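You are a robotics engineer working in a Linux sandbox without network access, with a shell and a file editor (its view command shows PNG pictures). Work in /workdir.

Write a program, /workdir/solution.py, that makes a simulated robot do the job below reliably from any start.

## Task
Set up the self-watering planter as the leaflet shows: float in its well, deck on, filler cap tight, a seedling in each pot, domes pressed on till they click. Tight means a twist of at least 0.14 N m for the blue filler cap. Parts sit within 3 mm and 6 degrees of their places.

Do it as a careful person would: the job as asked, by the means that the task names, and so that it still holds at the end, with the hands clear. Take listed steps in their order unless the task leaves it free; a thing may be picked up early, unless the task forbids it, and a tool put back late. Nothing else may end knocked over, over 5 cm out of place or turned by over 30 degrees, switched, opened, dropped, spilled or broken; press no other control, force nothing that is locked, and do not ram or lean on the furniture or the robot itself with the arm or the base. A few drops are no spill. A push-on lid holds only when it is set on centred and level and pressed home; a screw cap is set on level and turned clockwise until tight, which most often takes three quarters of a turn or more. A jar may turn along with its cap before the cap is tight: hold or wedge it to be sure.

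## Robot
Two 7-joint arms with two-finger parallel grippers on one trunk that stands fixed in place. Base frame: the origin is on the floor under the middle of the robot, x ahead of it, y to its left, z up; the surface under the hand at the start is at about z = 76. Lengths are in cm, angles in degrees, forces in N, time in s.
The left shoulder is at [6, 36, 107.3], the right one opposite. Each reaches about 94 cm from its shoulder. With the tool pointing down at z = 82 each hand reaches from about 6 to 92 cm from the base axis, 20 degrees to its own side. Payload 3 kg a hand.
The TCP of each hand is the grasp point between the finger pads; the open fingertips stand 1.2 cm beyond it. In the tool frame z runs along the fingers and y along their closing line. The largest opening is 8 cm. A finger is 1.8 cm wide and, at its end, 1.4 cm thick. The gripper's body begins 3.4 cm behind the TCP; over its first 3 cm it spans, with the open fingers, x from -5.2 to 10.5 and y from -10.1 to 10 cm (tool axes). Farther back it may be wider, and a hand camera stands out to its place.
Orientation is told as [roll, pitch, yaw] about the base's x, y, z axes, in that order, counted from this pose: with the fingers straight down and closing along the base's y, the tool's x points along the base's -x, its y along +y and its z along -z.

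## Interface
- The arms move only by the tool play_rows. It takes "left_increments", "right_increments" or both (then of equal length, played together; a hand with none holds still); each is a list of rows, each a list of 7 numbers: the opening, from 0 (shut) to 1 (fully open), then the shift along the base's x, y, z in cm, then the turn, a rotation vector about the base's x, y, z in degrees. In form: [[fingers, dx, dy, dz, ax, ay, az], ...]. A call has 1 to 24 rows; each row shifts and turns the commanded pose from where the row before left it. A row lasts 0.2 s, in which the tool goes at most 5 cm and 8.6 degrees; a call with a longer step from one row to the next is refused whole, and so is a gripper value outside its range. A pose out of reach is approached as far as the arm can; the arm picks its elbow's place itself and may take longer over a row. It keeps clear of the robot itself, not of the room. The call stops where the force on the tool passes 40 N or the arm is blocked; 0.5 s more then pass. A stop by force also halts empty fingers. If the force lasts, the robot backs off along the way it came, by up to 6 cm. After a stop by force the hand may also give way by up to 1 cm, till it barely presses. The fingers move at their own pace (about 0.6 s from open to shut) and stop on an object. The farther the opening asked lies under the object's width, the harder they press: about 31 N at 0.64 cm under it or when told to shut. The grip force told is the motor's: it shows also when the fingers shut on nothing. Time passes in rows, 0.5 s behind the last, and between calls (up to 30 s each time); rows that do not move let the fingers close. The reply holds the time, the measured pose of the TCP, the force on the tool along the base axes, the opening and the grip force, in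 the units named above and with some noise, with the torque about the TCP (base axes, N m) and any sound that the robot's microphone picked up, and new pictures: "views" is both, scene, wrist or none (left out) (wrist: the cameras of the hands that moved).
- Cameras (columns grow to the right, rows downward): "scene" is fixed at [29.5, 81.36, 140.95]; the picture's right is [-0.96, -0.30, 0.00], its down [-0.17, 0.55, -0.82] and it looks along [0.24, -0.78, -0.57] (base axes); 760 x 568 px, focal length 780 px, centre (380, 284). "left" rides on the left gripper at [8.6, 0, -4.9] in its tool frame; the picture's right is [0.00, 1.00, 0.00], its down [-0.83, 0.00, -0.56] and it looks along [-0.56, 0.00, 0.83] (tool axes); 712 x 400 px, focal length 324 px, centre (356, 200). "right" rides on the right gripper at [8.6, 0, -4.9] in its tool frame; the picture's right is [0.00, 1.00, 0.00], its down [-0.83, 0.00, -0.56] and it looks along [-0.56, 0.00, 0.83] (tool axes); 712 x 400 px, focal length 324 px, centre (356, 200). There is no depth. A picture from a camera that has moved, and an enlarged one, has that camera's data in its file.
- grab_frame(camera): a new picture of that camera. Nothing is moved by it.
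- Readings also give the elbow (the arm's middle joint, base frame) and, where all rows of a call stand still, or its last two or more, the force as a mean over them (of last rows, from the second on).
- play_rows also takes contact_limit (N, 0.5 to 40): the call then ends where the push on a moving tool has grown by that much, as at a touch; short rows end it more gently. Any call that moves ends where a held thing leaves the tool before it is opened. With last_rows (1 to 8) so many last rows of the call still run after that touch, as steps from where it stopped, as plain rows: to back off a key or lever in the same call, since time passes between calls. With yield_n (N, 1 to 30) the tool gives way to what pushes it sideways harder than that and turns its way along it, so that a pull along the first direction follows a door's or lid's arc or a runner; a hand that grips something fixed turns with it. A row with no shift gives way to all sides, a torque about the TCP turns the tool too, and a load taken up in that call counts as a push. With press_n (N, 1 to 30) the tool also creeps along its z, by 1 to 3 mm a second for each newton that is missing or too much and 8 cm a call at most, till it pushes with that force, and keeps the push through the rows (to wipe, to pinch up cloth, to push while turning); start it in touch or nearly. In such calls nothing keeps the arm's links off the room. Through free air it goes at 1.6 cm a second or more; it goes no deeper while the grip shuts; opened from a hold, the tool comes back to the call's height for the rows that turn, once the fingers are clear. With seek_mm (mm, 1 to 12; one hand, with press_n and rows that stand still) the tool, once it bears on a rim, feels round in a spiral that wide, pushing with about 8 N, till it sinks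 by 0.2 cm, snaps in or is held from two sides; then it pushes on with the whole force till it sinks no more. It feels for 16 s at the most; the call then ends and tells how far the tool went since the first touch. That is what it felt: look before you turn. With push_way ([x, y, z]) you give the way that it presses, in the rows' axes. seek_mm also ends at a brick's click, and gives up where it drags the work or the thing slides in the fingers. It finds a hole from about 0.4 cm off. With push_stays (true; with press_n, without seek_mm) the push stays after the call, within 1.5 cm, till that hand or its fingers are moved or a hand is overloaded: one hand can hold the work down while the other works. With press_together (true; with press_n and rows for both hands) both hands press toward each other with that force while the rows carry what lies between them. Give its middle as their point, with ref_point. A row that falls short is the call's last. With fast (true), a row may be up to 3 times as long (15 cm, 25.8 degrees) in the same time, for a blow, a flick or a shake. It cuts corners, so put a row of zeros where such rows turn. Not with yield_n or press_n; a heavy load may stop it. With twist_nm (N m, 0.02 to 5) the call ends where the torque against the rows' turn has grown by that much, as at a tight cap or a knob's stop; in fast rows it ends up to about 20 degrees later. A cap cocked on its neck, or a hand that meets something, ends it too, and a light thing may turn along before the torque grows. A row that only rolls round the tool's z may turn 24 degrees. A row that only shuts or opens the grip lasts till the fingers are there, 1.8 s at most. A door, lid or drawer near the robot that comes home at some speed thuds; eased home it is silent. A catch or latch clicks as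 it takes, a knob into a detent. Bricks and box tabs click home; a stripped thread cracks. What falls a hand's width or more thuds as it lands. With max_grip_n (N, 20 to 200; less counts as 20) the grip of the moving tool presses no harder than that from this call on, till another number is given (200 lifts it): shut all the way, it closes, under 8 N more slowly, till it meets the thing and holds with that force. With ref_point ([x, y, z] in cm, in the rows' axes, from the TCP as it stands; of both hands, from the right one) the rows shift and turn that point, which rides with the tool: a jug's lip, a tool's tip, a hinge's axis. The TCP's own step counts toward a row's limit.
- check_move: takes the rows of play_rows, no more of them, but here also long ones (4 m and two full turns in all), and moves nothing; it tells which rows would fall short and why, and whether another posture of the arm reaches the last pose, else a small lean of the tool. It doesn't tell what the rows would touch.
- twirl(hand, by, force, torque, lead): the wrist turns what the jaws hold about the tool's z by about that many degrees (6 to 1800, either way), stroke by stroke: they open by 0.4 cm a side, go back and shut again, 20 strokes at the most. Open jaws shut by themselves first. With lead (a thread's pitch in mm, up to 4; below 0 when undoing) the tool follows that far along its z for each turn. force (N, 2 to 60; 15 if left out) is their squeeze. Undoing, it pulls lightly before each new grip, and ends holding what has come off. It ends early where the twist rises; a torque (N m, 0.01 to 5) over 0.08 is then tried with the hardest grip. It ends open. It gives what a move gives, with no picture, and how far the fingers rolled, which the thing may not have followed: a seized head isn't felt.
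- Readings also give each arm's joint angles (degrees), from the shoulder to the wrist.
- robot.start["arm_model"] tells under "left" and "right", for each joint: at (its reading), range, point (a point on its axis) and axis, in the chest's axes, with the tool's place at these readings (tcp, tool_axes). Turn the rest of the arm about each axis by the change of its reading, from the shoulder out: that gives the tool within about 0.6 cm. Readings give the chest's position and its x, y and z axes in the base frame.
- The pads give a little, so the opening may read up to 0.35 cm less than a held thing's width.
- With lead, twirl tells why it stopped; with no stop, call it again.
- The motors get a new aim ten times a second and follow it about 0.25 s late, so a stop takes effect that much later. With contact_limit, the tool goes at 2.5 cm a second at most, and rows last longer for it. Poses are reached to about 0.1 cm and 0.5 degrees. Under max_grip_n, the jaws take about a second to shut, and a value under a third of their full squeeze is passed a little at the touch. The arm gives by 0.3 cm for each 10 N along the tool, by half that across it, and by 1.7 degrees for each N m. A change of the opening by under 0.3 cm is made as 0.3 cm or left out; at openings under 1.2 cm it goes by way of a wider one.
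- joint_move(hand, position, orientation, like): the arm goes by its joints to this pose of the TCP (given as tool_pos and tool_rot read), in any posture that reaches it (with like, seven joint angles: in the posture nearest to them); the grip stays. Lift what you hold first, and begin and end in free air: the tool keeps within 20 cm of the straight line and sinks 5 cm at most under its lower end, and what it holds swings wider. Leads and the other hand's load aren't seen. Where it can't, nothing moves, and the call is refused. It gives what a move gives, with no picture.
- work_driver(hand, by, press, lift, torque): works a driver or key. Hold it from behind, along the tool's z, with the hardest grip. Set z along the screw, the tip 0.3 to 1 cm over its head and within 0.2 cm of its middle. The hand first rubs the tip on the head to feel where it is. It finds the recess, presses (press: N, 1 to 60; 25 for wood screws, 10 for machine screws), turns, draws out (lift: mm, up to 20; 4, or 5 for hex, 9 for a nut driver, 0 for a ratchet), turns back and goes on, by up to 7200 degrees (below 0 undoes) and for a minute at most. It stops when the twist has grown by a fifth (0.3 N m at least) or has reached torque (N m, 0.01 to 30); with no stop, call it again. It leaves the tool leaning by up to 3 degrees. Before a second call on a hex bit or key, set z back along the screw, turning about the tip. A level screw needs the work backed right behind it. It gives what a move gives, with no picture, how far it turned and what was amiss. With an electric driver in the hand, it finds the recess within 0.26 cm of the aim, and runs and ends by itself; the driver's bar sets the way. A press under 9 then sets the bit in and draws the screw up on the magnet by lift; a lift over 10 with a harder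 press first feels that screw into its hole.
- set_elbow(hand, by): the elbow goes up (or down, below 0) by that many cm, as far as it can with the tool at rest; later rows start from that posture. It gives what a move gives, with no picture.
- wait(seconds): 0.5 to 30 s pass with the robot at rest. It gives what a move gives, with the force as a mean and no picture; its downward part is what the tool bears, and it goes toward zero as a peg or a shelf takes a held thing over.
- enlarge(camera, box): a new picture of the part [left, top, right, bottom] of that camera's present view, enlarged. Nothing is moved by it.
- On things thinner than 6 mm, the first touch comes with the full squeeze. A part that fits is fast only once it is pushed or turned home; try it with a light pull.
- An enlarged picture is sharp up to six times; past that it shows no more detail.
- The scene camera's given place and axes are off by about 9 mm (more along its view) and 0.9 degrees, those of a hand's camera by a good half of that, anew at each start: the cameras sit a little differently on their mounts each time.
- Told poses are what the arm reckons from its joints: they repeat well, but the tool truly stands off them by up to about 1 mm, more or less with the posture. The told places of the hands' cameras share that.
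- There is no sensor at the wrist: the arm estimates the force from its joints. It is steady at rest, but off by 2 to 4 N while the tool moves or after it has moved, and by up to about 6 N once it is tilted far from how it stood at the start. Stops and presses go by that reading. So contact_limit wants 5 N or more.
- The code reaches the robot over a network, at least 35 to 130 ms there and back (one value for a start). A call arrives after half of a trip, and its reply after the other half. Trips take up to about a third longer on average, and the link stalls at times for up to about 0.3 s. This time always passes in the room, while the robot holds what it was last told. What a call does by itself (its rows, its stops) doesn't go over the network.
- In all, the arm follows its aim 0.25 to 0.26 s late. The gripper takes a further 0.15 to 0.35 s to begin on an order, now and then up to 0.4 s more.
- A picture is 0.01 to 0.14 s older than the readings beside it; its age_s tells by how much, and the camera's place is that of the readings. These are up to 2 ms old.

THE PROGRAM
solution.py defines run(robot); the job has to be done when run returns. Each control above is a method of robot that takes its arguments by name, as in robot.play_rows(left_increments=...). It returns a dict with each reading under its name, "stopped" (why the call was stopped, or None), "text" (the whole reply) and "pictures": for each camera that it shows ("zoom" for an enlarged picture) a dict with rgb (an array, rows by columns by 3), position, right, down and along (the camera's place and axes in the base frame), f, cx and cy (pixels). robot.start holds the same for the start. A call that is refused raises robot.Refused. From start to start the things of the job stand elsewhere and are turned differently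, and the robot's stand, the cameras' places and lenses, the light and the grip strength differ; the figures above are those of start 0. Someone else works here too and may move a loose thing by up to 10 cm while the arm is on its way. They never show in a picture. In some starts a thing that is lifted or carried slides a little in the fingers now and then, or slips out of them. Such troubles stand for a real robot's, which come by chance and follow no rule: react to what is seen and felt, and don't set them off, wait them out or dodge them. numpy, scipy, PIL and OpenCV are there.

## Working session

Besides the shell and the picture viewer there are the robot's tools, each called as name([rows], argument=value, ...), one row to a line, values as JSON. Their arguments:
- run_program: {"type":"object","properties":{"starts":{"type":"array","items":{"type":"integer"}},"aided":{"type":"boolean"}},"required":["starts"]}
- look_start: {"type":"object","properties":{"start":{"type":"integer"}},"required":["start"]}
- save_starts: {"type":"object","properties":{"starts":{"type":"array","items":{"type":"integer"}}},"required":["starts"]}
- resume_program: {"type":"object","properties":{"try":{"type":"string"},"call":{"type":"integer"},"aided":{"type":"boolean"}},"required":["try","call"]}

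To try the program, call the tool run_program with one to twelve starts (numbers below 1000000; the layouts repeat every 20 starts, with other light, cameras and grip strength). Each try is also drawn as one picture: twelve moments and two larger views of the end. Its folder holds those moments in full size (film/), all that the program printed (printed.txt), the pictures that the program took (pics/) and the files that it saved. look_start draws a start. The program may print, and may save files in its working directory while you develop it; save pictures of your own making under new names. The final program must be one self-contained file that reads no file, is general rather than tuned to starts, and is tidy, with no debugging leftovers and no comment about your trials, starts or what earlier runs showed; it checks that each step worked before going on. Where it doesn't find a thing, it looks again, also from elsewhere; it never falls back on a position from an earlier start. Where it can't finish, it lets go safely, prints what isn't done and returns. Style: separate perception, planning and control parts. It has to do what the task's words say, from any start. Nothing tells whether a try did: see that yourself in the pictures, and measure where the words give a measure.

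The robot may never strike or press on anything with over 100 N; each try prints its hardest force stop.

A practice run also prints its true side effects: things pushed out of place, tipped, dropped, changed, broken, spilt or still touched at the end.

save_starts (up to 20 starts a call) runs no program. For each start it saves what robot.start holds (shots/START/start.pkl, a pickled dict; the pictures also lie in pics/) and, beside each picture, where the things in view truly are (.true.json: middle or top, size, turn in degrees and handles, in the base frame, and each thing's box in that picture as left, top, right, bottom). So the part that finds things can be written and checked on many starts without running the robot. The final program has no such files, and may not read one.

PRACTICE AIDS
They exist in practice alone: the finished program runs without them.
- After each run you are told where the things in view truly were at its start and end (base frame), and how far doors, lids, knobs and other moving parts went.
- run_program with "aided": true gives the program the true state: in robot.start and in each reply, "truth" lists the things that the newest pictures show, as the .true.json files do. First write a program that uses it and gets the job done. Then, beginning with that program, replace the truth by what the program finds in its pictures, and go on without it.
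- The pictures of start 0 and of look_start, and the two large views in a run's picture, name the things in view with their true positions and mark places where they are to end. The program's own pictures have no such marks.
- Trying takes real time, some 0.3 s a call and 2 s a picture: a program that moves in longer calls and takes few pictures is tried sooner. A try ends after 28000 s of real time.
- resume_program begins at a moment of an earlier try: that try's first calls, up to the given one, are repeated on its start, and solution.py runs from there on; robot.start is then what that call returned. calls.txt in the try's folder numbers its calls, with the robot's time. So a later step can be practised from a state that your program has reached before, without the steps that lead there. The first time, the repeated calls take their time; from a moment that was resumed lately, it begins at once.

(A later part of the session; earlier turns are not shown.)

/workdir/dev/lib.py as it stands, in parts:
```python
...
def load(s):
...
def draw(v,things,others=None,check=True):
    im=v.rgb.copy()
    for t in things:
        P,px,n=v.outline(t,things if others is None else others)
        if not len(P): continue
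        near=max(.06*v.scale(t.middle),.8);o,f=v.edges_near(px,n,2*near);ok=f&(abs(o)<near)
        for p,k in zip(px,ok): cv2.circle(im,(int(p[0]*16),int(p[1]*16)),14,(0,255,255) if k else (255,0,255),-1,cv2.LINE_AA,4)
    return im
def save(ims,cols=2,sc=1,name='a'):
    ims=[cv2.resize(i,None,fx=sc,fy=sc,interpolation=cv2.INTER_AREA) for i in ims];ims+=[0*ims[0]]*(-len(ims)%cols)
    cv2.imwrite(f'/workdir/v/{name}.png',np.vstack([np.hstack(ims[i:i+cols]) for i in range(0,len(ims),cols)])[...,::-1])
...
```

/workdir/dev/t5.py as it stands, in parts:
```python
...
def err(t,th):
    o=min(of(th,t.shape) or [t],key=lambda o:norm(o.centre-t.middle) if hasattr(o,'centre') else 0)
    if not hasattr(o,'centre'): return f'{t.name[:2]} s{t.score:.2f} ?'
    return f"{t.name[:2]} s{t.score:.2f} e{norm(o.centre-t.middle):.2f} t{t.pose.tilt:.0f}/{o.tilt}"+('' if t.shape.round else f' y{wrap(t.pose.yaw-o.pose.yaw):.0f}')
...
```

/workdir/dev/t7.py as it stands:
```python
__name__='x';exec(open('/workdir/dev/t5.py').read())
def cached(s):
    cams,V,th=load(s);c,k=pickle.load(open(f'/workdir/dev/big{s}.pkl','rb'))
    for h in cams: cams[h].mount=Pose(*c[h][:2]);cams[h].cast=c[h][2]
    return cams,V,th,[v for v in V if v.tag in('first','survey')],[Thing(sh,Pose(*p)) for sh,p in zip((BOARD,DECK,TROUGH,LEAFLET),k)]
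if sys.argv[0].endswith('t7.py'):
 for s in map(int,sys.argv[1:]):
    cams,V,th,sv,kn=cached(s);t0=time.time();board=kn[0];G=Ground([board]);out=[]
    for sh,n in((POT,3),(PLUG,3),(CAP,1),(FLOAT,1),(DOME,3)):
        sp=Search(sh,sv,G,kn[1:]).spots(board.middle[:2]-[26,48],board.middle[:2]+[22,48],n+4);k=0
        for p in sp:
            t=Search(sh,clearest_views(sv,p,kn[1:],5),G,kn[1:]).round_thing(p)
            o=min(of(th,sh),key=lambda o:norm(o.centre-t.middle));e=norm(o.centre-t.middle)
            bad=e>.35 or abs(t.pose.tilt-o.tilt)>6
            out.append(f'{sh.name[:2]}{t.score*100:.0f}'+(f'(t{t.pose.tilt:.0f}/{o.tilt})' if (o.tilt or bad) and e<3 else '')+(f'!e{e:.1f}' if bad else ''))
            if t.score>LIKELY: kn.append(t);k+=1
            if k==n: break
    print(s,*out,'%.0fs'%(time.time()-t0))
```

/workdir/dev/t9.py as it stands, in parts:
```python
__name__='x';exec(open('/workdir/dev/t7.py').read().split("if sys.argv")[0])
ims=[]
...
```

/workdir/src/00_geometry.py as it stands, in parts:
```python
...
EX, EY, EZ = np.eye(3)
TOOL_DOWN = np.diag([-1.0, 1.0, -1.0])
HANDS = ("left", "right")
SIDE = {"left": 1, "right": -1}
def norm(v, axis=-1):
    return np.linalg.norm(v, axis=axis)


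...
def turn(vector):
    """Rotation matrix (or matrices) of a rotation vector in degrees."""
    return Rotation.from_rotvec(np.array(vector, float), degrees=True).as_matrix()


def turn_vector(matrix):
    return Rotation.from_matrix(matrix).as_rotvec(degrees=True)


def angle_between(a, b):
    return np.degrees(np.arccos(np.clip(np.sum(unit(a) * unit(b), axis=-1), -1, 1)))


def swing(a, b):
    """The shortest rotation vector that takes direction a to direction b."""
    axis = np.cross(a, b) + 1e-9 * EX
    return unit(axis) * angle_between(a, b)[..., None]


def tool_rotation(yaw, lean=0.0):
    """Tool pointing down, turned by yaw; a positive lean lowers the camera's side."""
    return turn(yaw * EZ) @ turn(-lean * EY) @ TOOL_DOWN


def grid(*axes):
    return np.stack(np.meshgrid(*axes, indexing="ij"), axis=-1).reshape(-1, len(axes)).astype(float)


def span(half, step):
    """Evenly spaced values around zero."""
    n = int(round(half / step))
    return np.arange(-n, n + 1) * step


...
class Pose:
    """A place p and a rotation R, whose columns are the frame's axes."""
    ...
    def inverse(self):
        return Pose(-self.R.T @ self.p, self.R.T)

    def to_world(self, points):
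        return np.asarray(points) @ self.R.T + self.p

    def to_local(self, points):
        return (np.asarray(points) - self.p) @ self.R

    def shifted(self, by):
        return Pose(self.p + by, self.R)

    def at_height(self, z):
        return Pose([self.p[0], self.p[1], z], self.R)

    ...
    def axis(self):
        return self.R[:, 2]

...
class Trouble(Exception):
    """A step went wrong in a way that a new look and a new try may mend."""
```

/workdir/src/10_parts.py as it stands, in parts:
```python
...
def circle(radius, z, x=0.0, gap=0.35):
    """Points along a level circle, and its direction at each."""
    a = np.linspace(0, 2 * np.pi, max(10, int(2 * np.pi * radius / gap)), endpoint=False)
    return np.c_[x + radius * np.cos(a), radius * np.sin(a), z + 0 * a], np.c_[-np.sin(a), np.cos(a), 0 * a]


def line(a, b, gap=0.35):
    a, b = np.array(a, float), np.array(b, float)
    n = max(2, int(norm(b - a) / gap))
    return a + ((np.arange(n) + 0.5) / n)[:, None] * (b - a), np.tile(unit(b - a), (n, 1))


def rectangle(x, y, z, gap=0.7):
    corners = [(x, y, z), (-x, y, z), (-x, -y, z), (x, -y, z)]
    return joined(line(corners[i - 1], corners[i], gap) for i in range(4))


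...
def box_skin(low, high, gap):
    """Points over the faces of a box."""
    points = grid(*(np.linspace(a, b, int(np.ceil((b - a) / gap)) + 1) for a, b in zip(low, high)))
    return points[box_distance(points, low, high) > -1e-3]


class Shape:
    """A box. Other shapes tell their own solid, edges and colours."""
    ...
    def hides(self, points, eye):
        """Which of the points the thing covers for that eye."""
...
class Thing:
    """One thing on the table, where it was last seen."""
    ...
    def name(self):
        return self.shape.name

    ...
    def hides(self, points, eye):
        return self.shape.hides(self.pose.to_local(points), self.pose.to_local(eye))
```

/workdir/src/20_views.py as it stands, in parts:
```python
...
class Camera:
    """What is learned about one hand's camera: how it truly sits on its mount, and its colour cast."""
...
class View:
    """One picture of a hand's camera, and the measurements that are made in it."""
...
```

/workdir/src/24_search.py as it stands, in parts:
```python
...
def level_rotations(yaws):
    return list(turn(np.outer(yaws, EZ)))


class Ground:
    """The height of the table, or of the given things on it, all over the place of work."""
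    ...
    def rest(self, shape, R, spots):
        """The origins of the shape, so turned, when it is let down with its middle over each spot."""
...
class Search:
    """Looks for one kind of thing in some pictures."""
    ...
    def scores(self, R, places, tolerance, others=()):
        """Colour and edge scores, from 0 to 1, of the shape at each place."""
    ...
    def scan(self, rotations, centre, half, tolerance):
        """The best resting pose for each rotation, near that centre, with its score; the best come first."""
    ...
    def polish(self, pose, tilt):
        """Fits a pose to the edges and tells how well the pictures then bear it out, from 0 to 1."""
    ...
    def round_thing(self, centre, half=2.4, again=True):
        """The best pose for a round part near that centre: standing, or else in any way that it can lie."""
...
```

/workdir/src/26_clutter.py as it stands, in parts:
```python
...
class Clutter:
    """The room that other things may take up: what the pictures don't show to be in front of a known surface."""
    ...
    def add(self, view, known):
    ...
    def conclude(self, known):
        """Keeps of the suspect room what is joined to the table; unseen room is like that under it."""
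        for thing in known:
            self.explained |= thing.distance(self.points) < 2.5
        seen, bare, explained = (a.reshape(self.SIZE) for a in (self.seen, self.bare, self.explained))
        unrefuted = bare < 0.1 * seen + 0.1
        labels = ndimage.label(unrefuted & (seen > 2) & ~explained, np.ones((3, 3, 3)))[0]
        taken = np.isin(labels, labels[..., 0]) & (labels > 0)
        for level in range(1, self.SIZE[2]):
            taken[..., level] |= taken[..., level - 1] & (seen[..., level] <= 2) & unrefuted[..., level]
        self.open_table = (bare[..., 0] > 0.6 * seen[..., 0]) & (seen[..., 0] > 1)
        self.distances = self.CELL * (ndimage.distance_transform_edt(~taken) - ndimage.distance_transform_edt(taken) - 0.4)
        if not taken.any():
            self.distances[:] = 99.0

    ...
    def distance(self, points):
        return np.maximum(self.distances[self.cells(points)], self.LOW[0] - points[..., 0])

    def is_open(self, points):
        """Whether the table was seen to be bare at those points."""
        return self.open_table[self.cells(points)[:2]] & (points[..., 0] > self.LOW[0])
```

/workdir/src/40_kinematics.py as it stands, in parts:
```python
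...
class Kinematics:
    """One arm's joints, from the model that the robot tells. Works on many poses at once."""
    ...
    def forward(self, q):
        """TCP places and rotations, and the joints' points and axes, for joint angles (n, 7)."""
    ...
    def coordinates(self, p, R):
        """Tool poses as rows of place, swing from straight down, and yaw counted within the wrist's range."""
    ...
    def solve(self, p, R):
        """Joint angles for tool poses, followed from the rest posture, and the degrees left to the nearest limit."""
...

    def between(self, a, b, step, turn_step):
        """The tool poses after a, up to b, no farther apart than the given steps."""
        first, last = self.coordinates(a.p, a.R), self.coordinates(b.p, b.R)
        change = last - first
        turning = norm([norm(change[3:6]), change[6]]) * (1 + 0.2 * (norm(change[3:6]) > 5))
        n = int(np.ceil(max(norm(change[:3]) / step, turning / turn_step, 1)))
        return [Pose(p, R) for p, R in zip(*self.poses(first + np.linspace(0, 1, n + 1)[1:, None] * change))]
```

View /workdir/v/a.png

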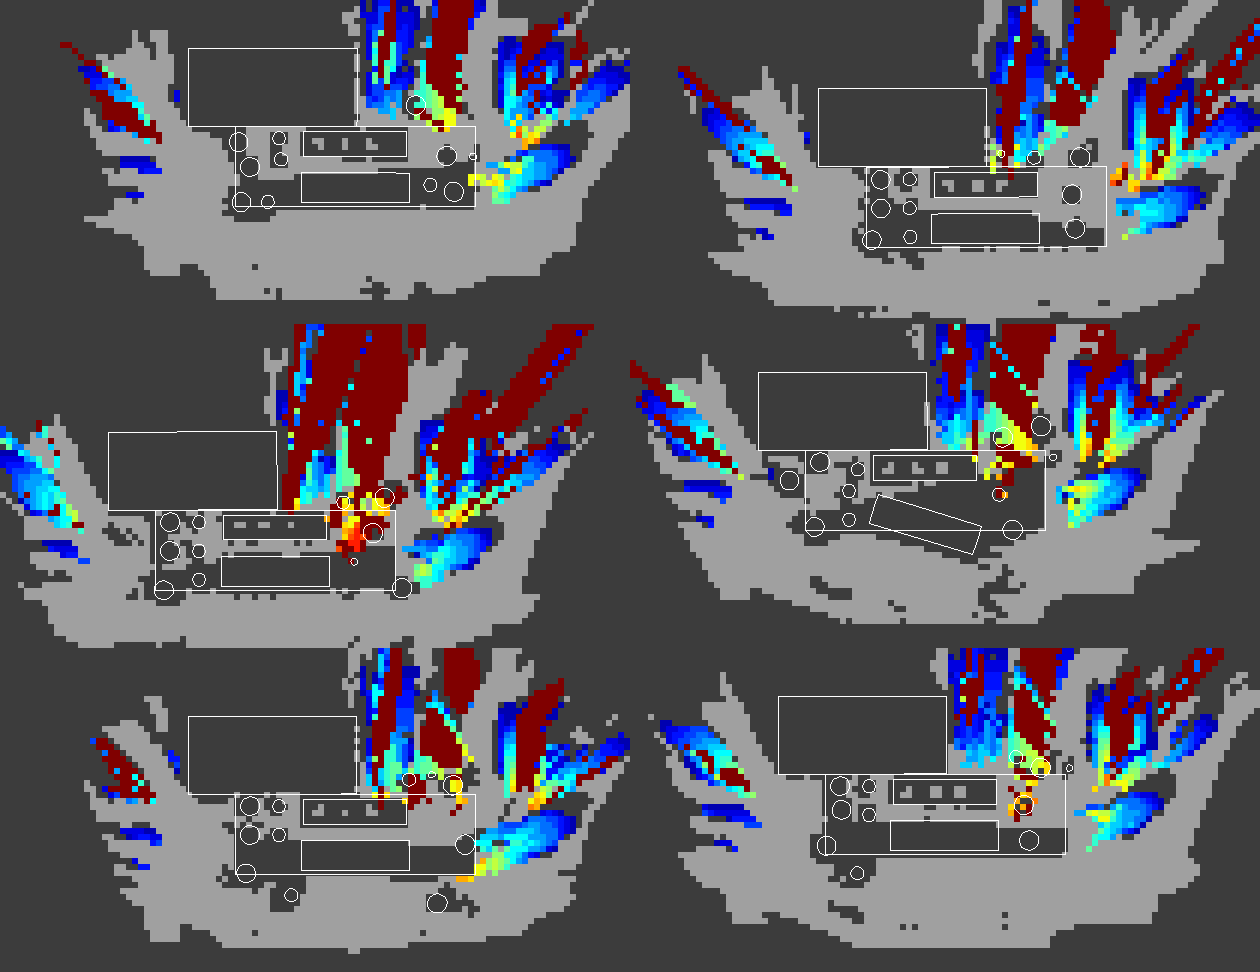

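```bash
cd /workdir && python - <<'EOF'
p='/workdir/src/26_clutter.py';s=open(p).read()
s=s.replace('''        for thing in known:
            self.explained |= thing.distance(self.points) < 2.5
''','''        for thing in known:
            points = self.points if thing.shape is LEAFLET else self.points * [1, 1, 0] + thing.middle * EZ
            self.explained |= thing.distance(points) < (0.5 if thing.shape is BOARD else 2.2)
''')
s=s.replace('''        """Keeps of the suspect room what is joined to the table; unseen room is like that under it."""''',
'''        """Keeps the suspect room that is joined to the table and not over a known thing; unseen room is like that under it."""''')
s=s.replace('''            taken[..., level] |= taken[..., level - 1] & (seen[..., level] <= 2) & unrefuted[..., level]''',
'''            taken[..., level] |= taken[..., level - 1] & (unrefuted & (seen <= 2))[..., level]''')
open(p,'w').write(s)

p='/workdir/src/40_kinematics.py';s=open(p).read()
i=s.index('    def between(')
s=s[:i]+'''    def between(self, a, b, step, turn_step, eased=False):
        """The tool poses after a, up to b, no farther apart than the given steps; eased, they start and end slowly."""
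        first, last = self.coordinates(a.p, a.R), self.coordinates(b.p, b.R)
        change = last - first
        turning = norm([norm(change[3:6]), change[6]]) * (1 + 0.3 * (norm(change[3:6]) > 5))
        for n in itertools.count(1):
            sizes = np.minimum(0.3 * np.minimum(np.arange(1, n + 1), np.arange(n, 0, -1)), 1) if eased else np.ones(n)
            if sizes.sum() >= max(norm(change[:3]) / step, turning / turn_step):
                shares = np.cumsum(sizes) / sizes.sum()
                return [Pose(p, R) for p, R in zip(*self.poses(first + shares[:, None] * change))]


'''
open(p,'w').write(s)

p='/workdir/src/00_geometry.py';s=open(p).read()
s=s.replace('''    def at_height(self, z):''','''    def along(self, distance):
        """Shifted along its own z."""
        return self.shifted(distance * self.axis)

    def aligned(self, axis):
        """Turned the shortest way till its z has that direction."""
        return Pose(self.p, turn(swing(self.axis, axis)) @ self.R)

    def off(self, other):
        """The distance and the angle to another pose."""
        return norm(self.p - other.p), norm(turn_vector(self.R @ other.R.T))

    def at_height(self, z):''')
open(p,'w').write(s)
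EOF
cat > src/42_hand.py <<'EOF'
# ======================================================================================================
# Planning: the hand, and the ways to hold each part
# ======================================================================================================

PAD = 0.3
TIP = box_skin((-0.9, 0, -0.6), (0.9, 1.45, 1.2), 0.5)
ROOT = box_skin((-1.05, 0, -3.4), (1.05, 1.45, -0.6), 0.75)
ROOT[:, 1] += np.interp(ROOT[:, 2], (-2.4, -0.6), (1.15, 0))
BODY = np.vstack([box_skin((-2.1, -10.2, -10), (2.1, 10.2, -3.4), 1.4),
                  box_skin((-5.2, -1.9, -8.2), (-2.8, 1.9, -4.5), 1.3),
                  box_skin((7, -1.6, -8.8), (11, 1.6, -4.3), 1.3),
                  line((2.5, 0, -8.5), (8, 0, -5), 1.0)[0],
                  circle(9, -11, gap=2.0)[0], circle(9, -16, gap=2.0)[0]])
ARM_RADIUS = 6.5


def hand_points(opening):
    """Groups of points over the hand, in the tool frame, each with the gap that it should keep."""
    def both(finger):
        return np.vstack([(finger + opening / 2 * EY) * [1, side, 1] for side in (1, -1)])
    return [(both(TIP), 0.3), (both(ROOT), 0.5), (BODY, 1.2)]


class Grips:
    """The tool poses, in a part's own frame, in which it can be held, and how much each is to be avoided."""

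    def __init__(self, width, pads, yaws=(0,), leans=range(-170, 181, 10), spare=1.6):
        self.width, self.opening = width, min(width + spare, 8.0)
        self.poses, self.costs = [], []
        for (*pad, cost), yaw, lean in itertools.product(pads, yaws, leans):
            self.poses.append(Pose(pad, tool_rotation(yaw, lean)).along(-PAD))
            self.costs.append(cost)


GRIPS = {
    FLOAT: Grips(0.8, [(0, 0, 5.2, 0), (0.6, 0, 5.2, 2), (-0.6, 0, 5.2, 2)], spare=2.2),
    CAP: Grips(3.3, [(0, 0, 1.08, 0), (0, 0, 1.42, 1.5), (0, 0, 0.75, 0), (0, 0, 0.42, 0), (0, 0, 0.08, 1.5)]),
    POT: Grips(4.7, [(0, 0, 3.5, 0), (0, 0, 4.2, 0.5), (0, 0, 4.5, 4)]),
    PLUG: Grips(3.3, [(0, 0, 4.0, 0), (0, 0, 4.68, 0.5), (0, 0, 5.0, 4)]),
    DOME: Grips(4.75, [(0, 0, 1.9, 0), (0, 0, 2.4, 0.5), (0, 0, 1.3, 0.5)]),
    DECK: Grips(2.2, [(0.8, 0, 0.25, 0), (0.8, 0, 1.03, 5)], yaws=(90, -90), leans=(0,), spare=1.2),
    TROUGH: Grips(0.5, [(0, 3.45, 4.8, 0), (0, -3.45, 4.8, 0)], yaws=(0, 180), leans=(0,), spare=2.5),
}


def spins(pose, shape, step=15):
    """The poses that are all the same for that shape; the first has its y level."""
    if not shape.round:
        return [pose]
    way = np.degrees(np.arctan2(pose.axis[1], pose.axis[0])) if pose.tilt > 3 else 0.0
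    first = Pose(pose.p, turn(way * EZ) @ turn(pose.tilt * EY)).aligned(pose.axis)
    return [first @ Pose(R=R) for R in level_rotations(np.arange(0, 360, step))]


EOF
cat > src/44_planner.py <<'EOF'
# ======================================================================================================
# Planning: grasps, places and paths
# ======================================================================================================

class Transfer:
    """A plan: that arm takes that thing with the tool at grip, in the thing's frame, and brings it to goal."""

    def __init__(self, cost, arm, thing, grip, goal):
        self.cost, self.arm, self.thing, self.grip, self.goal = cost, arm, thing, grip, goal


class Planner:
    """Judges tool poses against what is known of the table. Costs are infinite for what can't be done."""

    def __init__(self, world):
        self.world = world

    def crowding(self, points, wanted, things):
        """The cost of sets of points (n, m, 3) coming nearer than wanted to the table or to those things."""
        def cost(gap):
            return np.where(gap < 0.3 * wanted, 1e3, (2 - gap / wanted).clip(0) ** 2)

        total = cost(points[..., 2].min(axis=1) - TABLE_Z)
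        low, high = points.min(axis=1) - 2 * wanted, points.max(axis=1) + 2 * wanted
        for thing in things:
            skin = thing.pose.to_world(thing.shape.skin)
            near = np.all((low < skin.max(axis=0)) & (high > skin.min(axis=0)), axis=1)
            if near.any():
                total[near] += cost(thing.distance(points[near]).min(axis=1))
        return total

    def judge(self, arm, poses, opening, ignore=(), carrying=False, caution=1.0):
        """The cost of the arm's standing at each of the poses; caution widens the gaps that the fingers keep."""
        p, R = np.array([pose.p for pose in poses]), np.array([pose.R for pose in poses])
        costs = np.full(len(poses), np.inf)
        index = np.flatnonzero((R[:, 2, 2] < -0.4) & (abs(R[:, 2, 1]) < 0.6))
        if not len(index):
            return costs
        q, room = arm.kinematics.solve(p[index], R[index])
        index, q, room = index[room > 3], q[room > 3], room[room > 3]
        if not len(index):
            return costs
        p, R = p[index], R[index]
        things = [thing for thing in self.world.things if thing not in ignore and thing is not arm.load]
        groups = [(points, min(wanted * caution, 1.5)) for points, wanted in hand_points(opening)]
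        if carrying and arm.load:
            groups.append((arm.hold.to_world(arm.load.shape.skin), 1.0))
        cost = (20 - room).clip(0) / 8
        for points, wanted in groups:
            points = np.float32(points @ R.transpose(0, 2, 1) + p[:, None])
            cost += self.crowding(points, wanted, things) + self.intrusion(self.world.clutter.distance(points))
        joints = arm.kinematics.forward(q)[2]
        links = np.stack([joints[:, 6], *(joints[:, 5] + s * (joints[:, 3] - joints[:, 5]) for s in (0, 0.2, 0.4, 0.6))], 1)
        gaps = np.min([links[..., 2] - TABLE_Z, *(thing.distance(links) for thing in things)], axis=0) - ARM_RADIUS
        cost += np.where(gaps.min(axis=1) < 0.5, 1e3, (4 - gaps.min(axis=1)).clip(0))
        cost += self.intrusion(self.world.clutter.distance(links) - ARM_RADIUS)
        costs[index] = np.where(cost < 1e3, cost, np.inf)
        return costs

    @staticmethod
    def intrusion(gaps):
        return 0.5 * (3 - gaps.min(axis=1)).clip(0, 8) + 4 * (1.5 - gaps).clip(0, 4).mean(axis=1)

    @staticmethod
    def awkwardness(arm, poses):
        """A slight cost for leaning the tool, turning it far, and reaching across to the other side."""
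        c = arm.kinematics.coordinates(np.array([pose.p for pose in poses]), np.array([pose.R for pose in poses]))
        return (norm(c[:, 3:6]) / 22) ** 2 + (c[:, 6] / 110) ** 2 + 0.06 * (8 - SIDE[arm.hand] * c[:, 1]).clip(0)

    def stances(self, arm, poses, opening, ignore=()):
        return self.judge(arm, poses, opening, ignore) + self.awkwardness(arm, poses)

    def transfers(self, arm, thing, goals):
        """The best ways for that arm to bring the thing to one of the goals: one for each grip that will do."""
        grips, starts = GRIPS[thing.shape], spins(thing.pose, thing.shape)
        picks = self.stances(arm, [start @ grip for grip in grips.poses for start in starts], grips.opening)
        picks = picks.reshape(len(grips.poses), -1) + np.array(grips.costs)[:, None]
        usable = np.flatnonzero(np.isfinite(picks.min(axis=1)))
        if not len(usable) or not goals:
            return []
        ends = [end for goal in goals for end in spins(goal, thing.shape, 15 if len(goals) == 1 else 30)]
        puts = self.stances(arm, [end @ grips.poses[i] for i in usable for end in ends], grips.width + 0.9, [thing])
        plans = []
        for i, put in zip(usable, puts.reshape(len(usable), -1)):
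            for j in np.argsort(picks[i])[:3]:
                grip = thing.pose.inverse() @ starts[j] @ grips.poses[i]
                plans.append(Transfer(picks[i, j] + put.min(), arm, thing, grip, ends[put.argmin()]))
        return [plan for plan in plans if np.isfinite(plan.cost)]

    def endings(self, arm, goals):
        """The poses, out of the goals, in which the arm can set down what it holds; the best come first."""
        shape = arm.load.shape
        ends = [end for goal in goals for end in spins(goal, shape)]
        tools = [end @ arm.hold.inverse() for end in ends]
        costs = self.stances(arm, tools, GRIPS[shape].width + 0.9) + [tool.off(arm.pose)[1] / 300 for tool in tools]
        return [ends[i] for i in np.argsort(costs) if np.isfinite(costs[i])]

    def free_spots(self, thing, count):
        """Places on the bare table or board, with room around them, not far from the thing."""
        world, ground = self.world, self.world.ground()
        xy = grid(span(24, 2), span(36, 2)) + world.one(BOARD).middle[:2] - [12, 0]
        around = np.c_[xy, ground.under(xy)][:, None] + np.vstack([circle(r, 0, gap=2)[0] for r in (2, 4.5)])
        level = np.all(abs(ground.under(around) - around[..., 2]) < 0.2, axis=1)
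        bare = np.all(world.clutter.is_open(around) | (world.one(BOARD).distance(around) < 0.2), axis=1)
        above = np.c_[xy, ground.under(xy) + 2.5]
        room = np.min([world.clutter.distance(above), *(other.distance(above) for other in world.others(thing))], axis=0)
        merit = room.clip(max=9) - 0.06 * norm(xy - thing.middle[:2]) - 0.15 * abs(xy[:, 0] - 54)
        merit[~(level & bare & (room > 4))] = -np.inf
        spots = []
        while len(spots) < count and np.isfinite(merit.max()):
            spots.append(xy[merit.argmax()])
            merit[norm(xy - spots[-1]) < 9] = -np.inf
        return np.reshape(spots, (-1, 2))

    def rests(self, thing, lying=False):
        """Poses in which the thing could wait on a free spot: standing, or lying with its top toward the robot."""
        ground, spots = self.world.ground(), self.free_spots(thing, 2 if lying else 4)
        rotations = [turn(way * EZ) @ turn(LYING[thing.shape] * EY) for way in (130, 180, 230)] if lying else [np.eye(3)]
        return [Pose(p, R) for R in rotations if len(spots) for p in ground.rest(thing.shape, R, spots)]

    def firm_places(self, trough):
        """Poses near the trough's own in which it stands level and wholly on the board; the nearest come first."""
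        board, found = self.world.one(BOARD), []
        base, outside = rectangle(13.0, 3.0, 0, 3.0)[0], rectangle(13.5, 3.7, 2.5, 1.0)[0]
        places = np.c_[grid(span(12, 1), span(12, 1)) + trough.pose.p[:2]]
        places = np.c_[places, np.full(len(places), board.pose.p[2] + BOARD.THICKNESS)]
        for yaw in span(90, 5):
            R = turn((trough.pose.yaw + yaw) * EZ)
            fits = np.all(board.distance(places[:, None] + base @ R.T - 0.5 * EZ) < 0, axis=1)
            points = places[fits, None] + outside @ R.T
            room = np.min([other.distance(points).min(axis=1, initial=9) for other in self.world.others(trough)], axis=0)
            found += [(norm(p - trough.pose.p) + abs(yaw) / 8 + 3 * max(2.5 - gap, 0), Pose(p, R))
                      for p, gap in zip(places[fits], room) if gap > 0.8]
        return [pose for _, pose in sorted(found, key=lambda entry: entry[0])]

    def routes(self, arm, goal, opening):
        """Ways from where the arm is to that pose, as lists of waypoints; the best come first."""
        start, found = arm.pose, []
        top, middle = max(start.p[2], goal.p[2]), (start.p + goal.p) / 2
        ways = [[goal]] + [[start.at_height(top + up), goal.at_height(top + up), goal] for up in (0, 3, 6, 10, 15)]
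        for back, up in itertools.product((10, 20), (3, 10)):
            via = arm.kinematics.between(start, goal, 999, max(start.off(goal)[1], 1) / 4)
            via = Pose([max(middle[0] - back, 42), middle[1], top + up], via[len(via) // 2 - 1].R)
            ways.append([start.at_height(top + up), via, goal.at_height(top + up), goal])
        ends = self.judge(arm, [start, goal], opening, carrying=True, caution=4)
        for way in ways:
            poses = [pose for a, b in zip([start] + way, way) for pose in arm.kinematics.between(a, b, 2.0, 10)]
            costs = self.judge(arm, poses, opening, carrying=True, caution=4)
            for end, cost in zip((start, goal), ends):
                near = np.array([pose.off(end) for pose in poses]) < (4, 12)
                costs[near.all(axis=1) & np.isinf(costs) & np.isinf(cost)] = 0
            found.append((costs.max() + 0.05 * costs.sum() + 0.04 * len(poses), way))
            if costs.max() < 0.5:
                break
        return [way for cost, way in sorted(found, key=lambda entry: entry[0]) if np.isfinite(cost)]

    def viewpoints(self, arm, point, distance, used=()):
        """Tool poses from which the hand's camera sees that point, unlike the used ones; the best come first."""
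        poses = [arm.aimed(point, yaw, lean, distance) for yaw in span(120, 20) for lean in (-22, -10, 2, 14)]
        costs = self.judge(arm, poses, arm.opening, carrying=True, caution=5) + self.awkwardness(arm, poses)
        around, things = point + grid((-1.5, 1.5), (-1.5, 1.5), (1.0,)), self.world.others(arm.load)
        things = [thing for thing in things if thing.distance(point) > 1]
        for i in np.flatnonzero(np.isfinite(costs)):
            eye = (poses[i] @ arm.eye).p
            costs[i] += 6 * np.any([np.zeros(4), *(thing.hides(around, eye) for thing in things)], axis=0).mean()
            costs[i] += sum(max(35 - angle_between(eye - point, view.eye.p - point), 0) / 5 for view in used)
        return [poses[i] for i in np.argsort(costs) if np.isfinite(costs[i])]


EOF
python - <<'EOF'
p='/workdir/src/42_hand.py';s=open(p).read()
s=s.replace('''

def spins(''','''LYING = {FLOAT: 90, CAP: 90, POT: 79, PLUG: 84, DOME: 89}


def spins(''').replace('''}
LYING''','''}
LYING''')
open(p,'w').write(s)
EOF
cat > src/60_arm.py <<'EOF'
# ======================================================================================================
# Control: one arm, its gripper and its camera
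# ======================================================================================================

class Arm:
    """Sends rows to one arm and keeps its readings. What it holds (load) rides with it, at hold in the tool frame."""

    GRIP_N, MOST_ROWS = 20, 24

    def __init__(self, robot, hand):
        self.robot, self.hand = robot, hand
        self.kinematics, self.camera = Kinematics(hand, robot.start), Camera()
        self.load = self.hold = None
        self.read(robot.start)
        self.order = min(self.opening, 8.0)
        self.lens = View(self.camera, robot.start["pictures"][hand], self.pose, self.opening)
        self.eye = self.pose.inverse() @ self.lens.told
        self.home = Pose([38, 48 * SIDE[hand], 108], TOOL_DOWN)

    def read(self, reply):
        R = Rotation.from_euler("xyz", reply[f"{self.hand}_tool_rot"], degrees=True).as_matrix()
        self.pose = Pose(reply[f"{self.hand}_tool_pos"], R @ TOOL_DOWN)
        self.opening = reply[f"{self.hand}_opening"]
        self.force = np.array(reply[f"{self.hand}_contact_force"])
        self.joints = np.array(reply[f"{self.hand}_joint angles"])
        if self.load:
            self.load.pose = self.pose @ self.hold

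    def call(self, control, **arguments):
        try:
            reply = getattr(self.robot, control)(**arguments)
        except self.robot.Refused as refusal:
            raise Trouble(f"{control} was refused: {refusal}") from refusal
        self.read(reply)
        return reply

    def rows(self, poses):
        return [[self.order / 8, *map(float, b.p - a.p), *map(float, turn_vector(b.R @ a.R.T))]
                for a, b in zip([self.pose] + poses, poses)]

    def play(self, poses, **options):
        """Moves through the poses, a row for each; returns the last reply."""
        rows = self.rows(poses)
        for first in range(0, len(rows), self.MOST_ROWS):
            reply = self.call("play_rows", **{f"{self.hand}_increments": rows[first:first + self.MOST_ROWS]}, **options)
            if reply["stopped"]:
                break
        if self.load and reply["stopped"]:
            self.call("wait", seconds=1.0)
        if self.load and self.opening < GRIPS[self.load.shape].width / 2 - 0.1:
            load, self.load = self.load, None
            raise Lost(load, f"the {load.name} slipped out of the fingers")
        return reply

    def path(self, waypoints, step, turn_step, eased=False):
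        return [pose for a, b in zip([self.pose] + waypoints, waypoints)
                for pose in self.kinematics.between(a, b, step, turn_step, eased)]

    def can_follow(self, waypoints):
        """Asks the robot whether it reaches all along that way from its present posture."""
        rows = self.rows(self.path(waypoints, 40, 50))
        try:
            return "every row is in reach" in self.robot.check_move(**{f"{self.hand}_increments": rows})["text"]
        except self.robot.Refused:
            return False

    def follow(self, waypoints, step=4.8):
        """Moves through free air."""
        reply = self.play(self.path(waypoints, step, 8.3, eased=True) + waypoints[-1:])
        if reply["stopped"] or self.pose.off(waypoints[-1])[0] > 1.0:
            raise Trouble(f"the {self.hand} arm did not get where it should: {reply['stopped'] or 'it fell short'}")

    def settle(self, pose):
        """Goes to a pose close by, and corrects what is left."""
        self.follow([pose], 2.0)
        for _ in range(2):
            if np.any(np.greater(self.pose.off(pose), (0.025, 0.15))):
                self.follow([pose])

    def feel(self, *stages, limit=6.0):
        """Moves through (pose, cm a row) stages till the tool touches something; returns the reply."""
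        poses = [self.pose]
        for pose, step in stages:
            poses += self.kinematics.between(poses[-1], pose, step, 3.0)
        return self.play(poses[1:], contact_limit=limit)

    def press(self, force, rows=6, **options):
        return self.play([self.pose] * rows, press_n=force, **options)

    def open_to(self, opening):
        self.order = opening
        self.play([self.pose] * 2, max_grip_n=self.GRIP_N)

    def aimed(self, point, yaw, lean, distance):
        """The tool pose at which the camera looks at the point from that distance."""
        R = tool_rotation(yaw, lean)
        return Pose(point - R @ self.eye.along(distance).p, R)

    def look(self, points=None):
        """A picture of all that the camera sees, or an enlarged one of the given points."""
        if points is None:
            reply = self.robot.grab_frame(camera=self.hand)
        else:
            size = self.lens.size
            pixels = self.lens.pixels((self.pose @ self.eye @ self.camera.mount).to_local(points)).clip(0, size)
            half = size / 2 * np.clip(np.max(np.ptp(pixels, axis=0) / size) * 1.1, 1 / 6, 0.995)
            centre = np.clip((pixels.min(axis=0) + pixels.max(axis=0)) / 2, half, size - half)
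            reply = self.robot.enlarge(camera=self.hand, box=[*map(float, centre - half), *map(float, centre + half)])
        return View(self.camera, next(iter(reply["pictures"].values())), self.pose, self.opening)


EOF
cat > dev/t10.py <<'EOF'
"planner offline on perceived layouts"
__name__='x';exec(open('/workdir/dev/t7.py').read().split("if sys.argv")[0])
class FakeRobot:
    def __init__(s,st): s.start=pickle.load(open(f'/workdir/shots/{st}/start.pkl','rb'))
def perceived(s):
    cams,V,th,sv,kn=cached(s);f=f'/workdir/dev/small{s}.pkl';shs=(POT,PLUG,CAP,FLOAT,DOME)
    if not os.path.exists(f):
        G=Ground(kn[:1]);out=[]
        for t in th:
            if t.shape.round:
                z=[v for v in V if v.aim is not None and v.tag not in('cal','survey','first') and norm(np.array(v.aim)-t.centre)<.3]
                r=Search(t.shape,z,G,kn[1:]).round_thing(t.centre);out.append((shs.index(t.shape),r.pose.p,r.pose.R))
        pickle.dump(out,open(f,'wb'))
    W=World();W.things=kn+[Thing(shs[i],Pose(p,R)) for i,p,R in pickle.load(open(f,'rb'))]
    for v in sv: W.clutter.add(v,W.things)
    W.clutter.conclude(W.things);return W
def desc(pl):
    if not pl: return 'NONE'
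    p=min(pl,key=lambda p:p.cost);c=[p.arm.kinematics.coordinates(t.p,t.R) for t in(p.thing.pose@p.grip,p.goal@p.grip)]
    return f"{p.arm.hand[0]}{p.cost:.0f}[y{c[0][6]:.0f} l{norm(c[0][3:6]):.0f}>y{c[1][6]:.0f} l{norm(c[1][3:6]):.0f}]"
if sys.argv[0].endswith('t10.py'):
 for s in map(int,sys.argv[1:]):
    W=perceived(s);r=FakeRobot(s);arms=[Arm(r,h) for h in HANDS];P=Planner(W);t0=time.time();out=[]
    tr=W.one(TROUGH)
    if not W.stands_firm(tr):
        g=P.firm_places(tr)[:1];out.append('TR %.1f %.0f '%g[0].off(tr.pose)+desc([p for a in arms for p in P.transfers(a,tr,g)]));tr.pose=g[0]
    W.fitted=[tr]
    for sh,n in((FLOAT,1),(DECK,1),(CAP,1),(POT,3),(PLUG,3),(DOME,3)):
      for i in range(n):
        seat=W.seats(sh)[i];goal=seat.pose
        pl=[p for t in W.loose(sh) for a in arms for p in P.transfers(a,t,[goal])]
        if pl: p=min(pl,key=lambda p:p.cost);t=p.thing;d=desc(pl)
        else: t=W.loose(sh)[0];d='NONE'
        if not pl or p.cost>16:
            d+=' up:'+desc([p for a in arms for p in P.transfers(a,t,P.rests(t))])
            if 'up:NONE' in d: d+=' lie:'+desc([p for a in arms for p in P.transfers(a,t,P.rests(t,True))])
        out.append(sh.name[:2]+(f'({t.pose.tilt:.0f})' if t.pose.tilt>5 else '')+' '+d);t.pose=goal;W.fitted.append(t)
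    print(s,*out,'%.0fs'%(time.time()-t0),sep=' | ',flush=True)
EOF
cat > src/30_world.py <<'EOF'
# ======================================================================================================
# Perception: what is known of the table, kept up to date from new pictures
# ======================================================================================================

COUNTS = {FLOAT: 1, CAP: 1, POT: 3, PLUG: 3, DOME: 3}
STAND = Shape("deck's stand", (-9, -3.1, -1.2), (9, 3.1, 0))


class Lost(Trouble):
    """A thing isn't where it was thought to be."""

    def __init__(self, thing, message):
        super().__init__(message)
        self.thing = thing


class Seat:
    """Where a part belongs on another (its base), and how far above that the two first meet."""

    def __init__(self, shape, base, x, z, entry):
        self.shape, self.base, self.offset, self.entry = shape, base, Pose([x, 0, z]), entry

    @property
    def pose(self):
        return self.base.pose @ self.offset


class World:
    """The known things, and those of them that belong to the planter by now (fitted)."""

    def __init__(self):
        self.things, self.fitted = [], []
        self.clutter = Clutter()

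    def of(self, *shapes):
        return [thing for thing in self.things if thing.shape in shapes]

    def one(self, shape):
        return self.of(shape)[0]

    def loose(self, *shapes):
        return [thing for thing in self.of(*shapes) if thing not in self.fitted]

    def others(self, *things):
        return [other for other in self.things if other not in things and other.shape is not BOARD]

    def ground(self, without=None):
        return Ground([thing for thing in self.of(BOARD, STAND, TROUGH, DECK) if thing is not without])

    def stands_firm(self, trough):
        """Whether the trough is level, and borne wherever something will be pressed onto it."""
        under = self.ground(trough).under(trough.pose.to_world(rectangle(12.5, 1.6, 0)[0]))
        return trough.pose.tilt < 2 and np.ptp(under) < 0.3

    def seats(self, shape):
        trough, deck = self.one(TROUGH), self.one(DECK)
        if shape is FLOAT:
            return [Seat(shape, trough, TROUGH.WELL_X, 0.8, entry=2.6)]
        if shape is DECK:
            return [Seat(shape, trough, 0, 5.3, entry=1.1)]
        if shape is CAP:
            return [Seat(shape, deck, DECK.NECK_X, 1.55, entry=0.57)]
        if shape is POT:
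            return [Seat(shape, deck, x, -2.5, entry=3.0) for x in DECK.HOLES_X]
        pots = sorted(set(self.of(POT)) & set(self.fitted), key=lambda pot: deck.pose.to_local(pot.pose.p)[0])
        return [Seat(shape, pot, 0, 0.4, entry=3.6) if shape is PLUG else Seat(shape, pot, 0, 4.1, entry=2.9) for pot in pots]


EOF
time python dev/t10.py 8 4
```

```text
8 | fl r12[y0 l20>y90 l20] | de l13[y-0 l0>y-0 l0] | fi r8[y-0 l8>y0 l10] | po l3[y0 l0>y-0 l0] | po l3[y-60 l0>y-105 l0] | po l6[y0 l0>y-45 l0] | se l5[y0 l1>y-0 l0] | se l6[y15 l1>y60 l0] | se l7[y-60 l0>y-15 l0] | do(10) l8[y-36 l5>y25 l10] | do(10) r11[y42 l20>y56 l20] | do(37) r14[y26 l22>y164 l20] | 13s
4 | TR 3.0 0 l3[y-90 l0>y-90 l0] | fl r7[y90 l10>y45 l10] | de l16[y-0 l0>y-180 l0] | fi(34) r21[y0 l16>y150 l50] up:r28[y180 l16>y-60 l50] | po l4[y-0 l0>y-0 l0] | po(79) l19[y106 l49>y34 l30] up:l12[y-74 l29>y64 l50] | po(83) l26[y84 l43>y-211 l40] up:l17[y-96 l23>y59 l60] | se l6[y-30 l1>y-30 l0] | se l7[y0 l1>y45 l0] | se(81) r24[y178 l51>y2 l30] up:r16[y-2 l21>y-58 l60] | do(28) r7[y-33 l25>y115 l10] | do r15[y-90 l1>y-45 l0] | do(5) r18[y9 l12>y204 l10] up:r15[y24 l21>y-6 l20] | 13s
real	0m32.588s
user	0m31.820s
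sys	0m0.716s
```

```bash
cd /workdir && cat dev/t8.py && cat > dev/t11.py <<'EOF'
__name__='x';exec(open('/workdir/dev/t7.py').read().split("if sys.argv")[0])
for s in map(int,sys.argv[1:]):
    cams,V,th,sv,kn=cached(s);G=Ground(kn[:1]);ims=[]
    for t in of(th,DOME):
        z=[v for v in V if v.aim is not None and v.tag not in('cal','survey','first') and norm(np.array(v.aim)-t.centre)<.3]
        S=Search(t.shape,z,G,kn[1:]);st=S.polish(S.scan([np.eye(3)],t.centre,2.4,.3)[0][1],4);tr=S.polish(t.pose,4)
        r=S.round_thing(t.centre);print(s,len(z),err(st,th),'| from truth',err(tr,th),'|',err(r,th),S.scores(tr.pose.R,tr.pose.p[None],.15))
        ims+=[draw(v,[r])[:,156:556] for v in z]
    save(ims,3)
EOF
python dev/t11.py 8
```

```text
exec(open('/workdir/dev/t7.py').read())
ims=[]
for s,sh in((4,PLUG),(18,PLUG),(16,POT),(15,DOME),(3,DOME),(4,CAP)):
    cams,V,th,sv,kn=cached(s);G=Ground([kn[0]]);o=[t for t in of(th,sh) if t.tilt>5][0]
    vs=[v for v in V if v.tag in('pot','plug','dome','cap','float') and norm(v.aim-o.centre)<.5]
    vs=[v for v in vs if v.shows(o.centre[None])[0]]
    t=Search(sh,vs,G,kn[1:]).round_thing(o.centre);print(s,sh.name,t.score,t.middle-o.centre,t.pose.tilt,o.tilt,Search(sh,vs,G).scores(t.pose.R,t.pose.p[None],.15))
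    ims+=[draw(v,[t]) for v in vs]
cams,V,th,sv,kn=cached(18);ims+=[draw(v,kn) for v in V if v.tag=='cal'][1:3]
save(ims,3,.88)
8 2 do s0.36 e0.29 t4/0 | from truth do s0.44 e0.10 t0/0 | do s0.58 e0.38 t10/0 (array([0.04]), array([0.74]))
8 2 do s0.50 e0.07 t1/0 | from truth do s0.50 e0.10 t0/0 | do s0.56 e0.35 t10/0 (array([0.07]), array([0.76]))
8 2 do s0.47 e0.05 t1/0 | from truth do s0.47 e0.08 t0/0 | do s0.54 e1.78 t37/0 (array([0.05]), array([0.77]))
```

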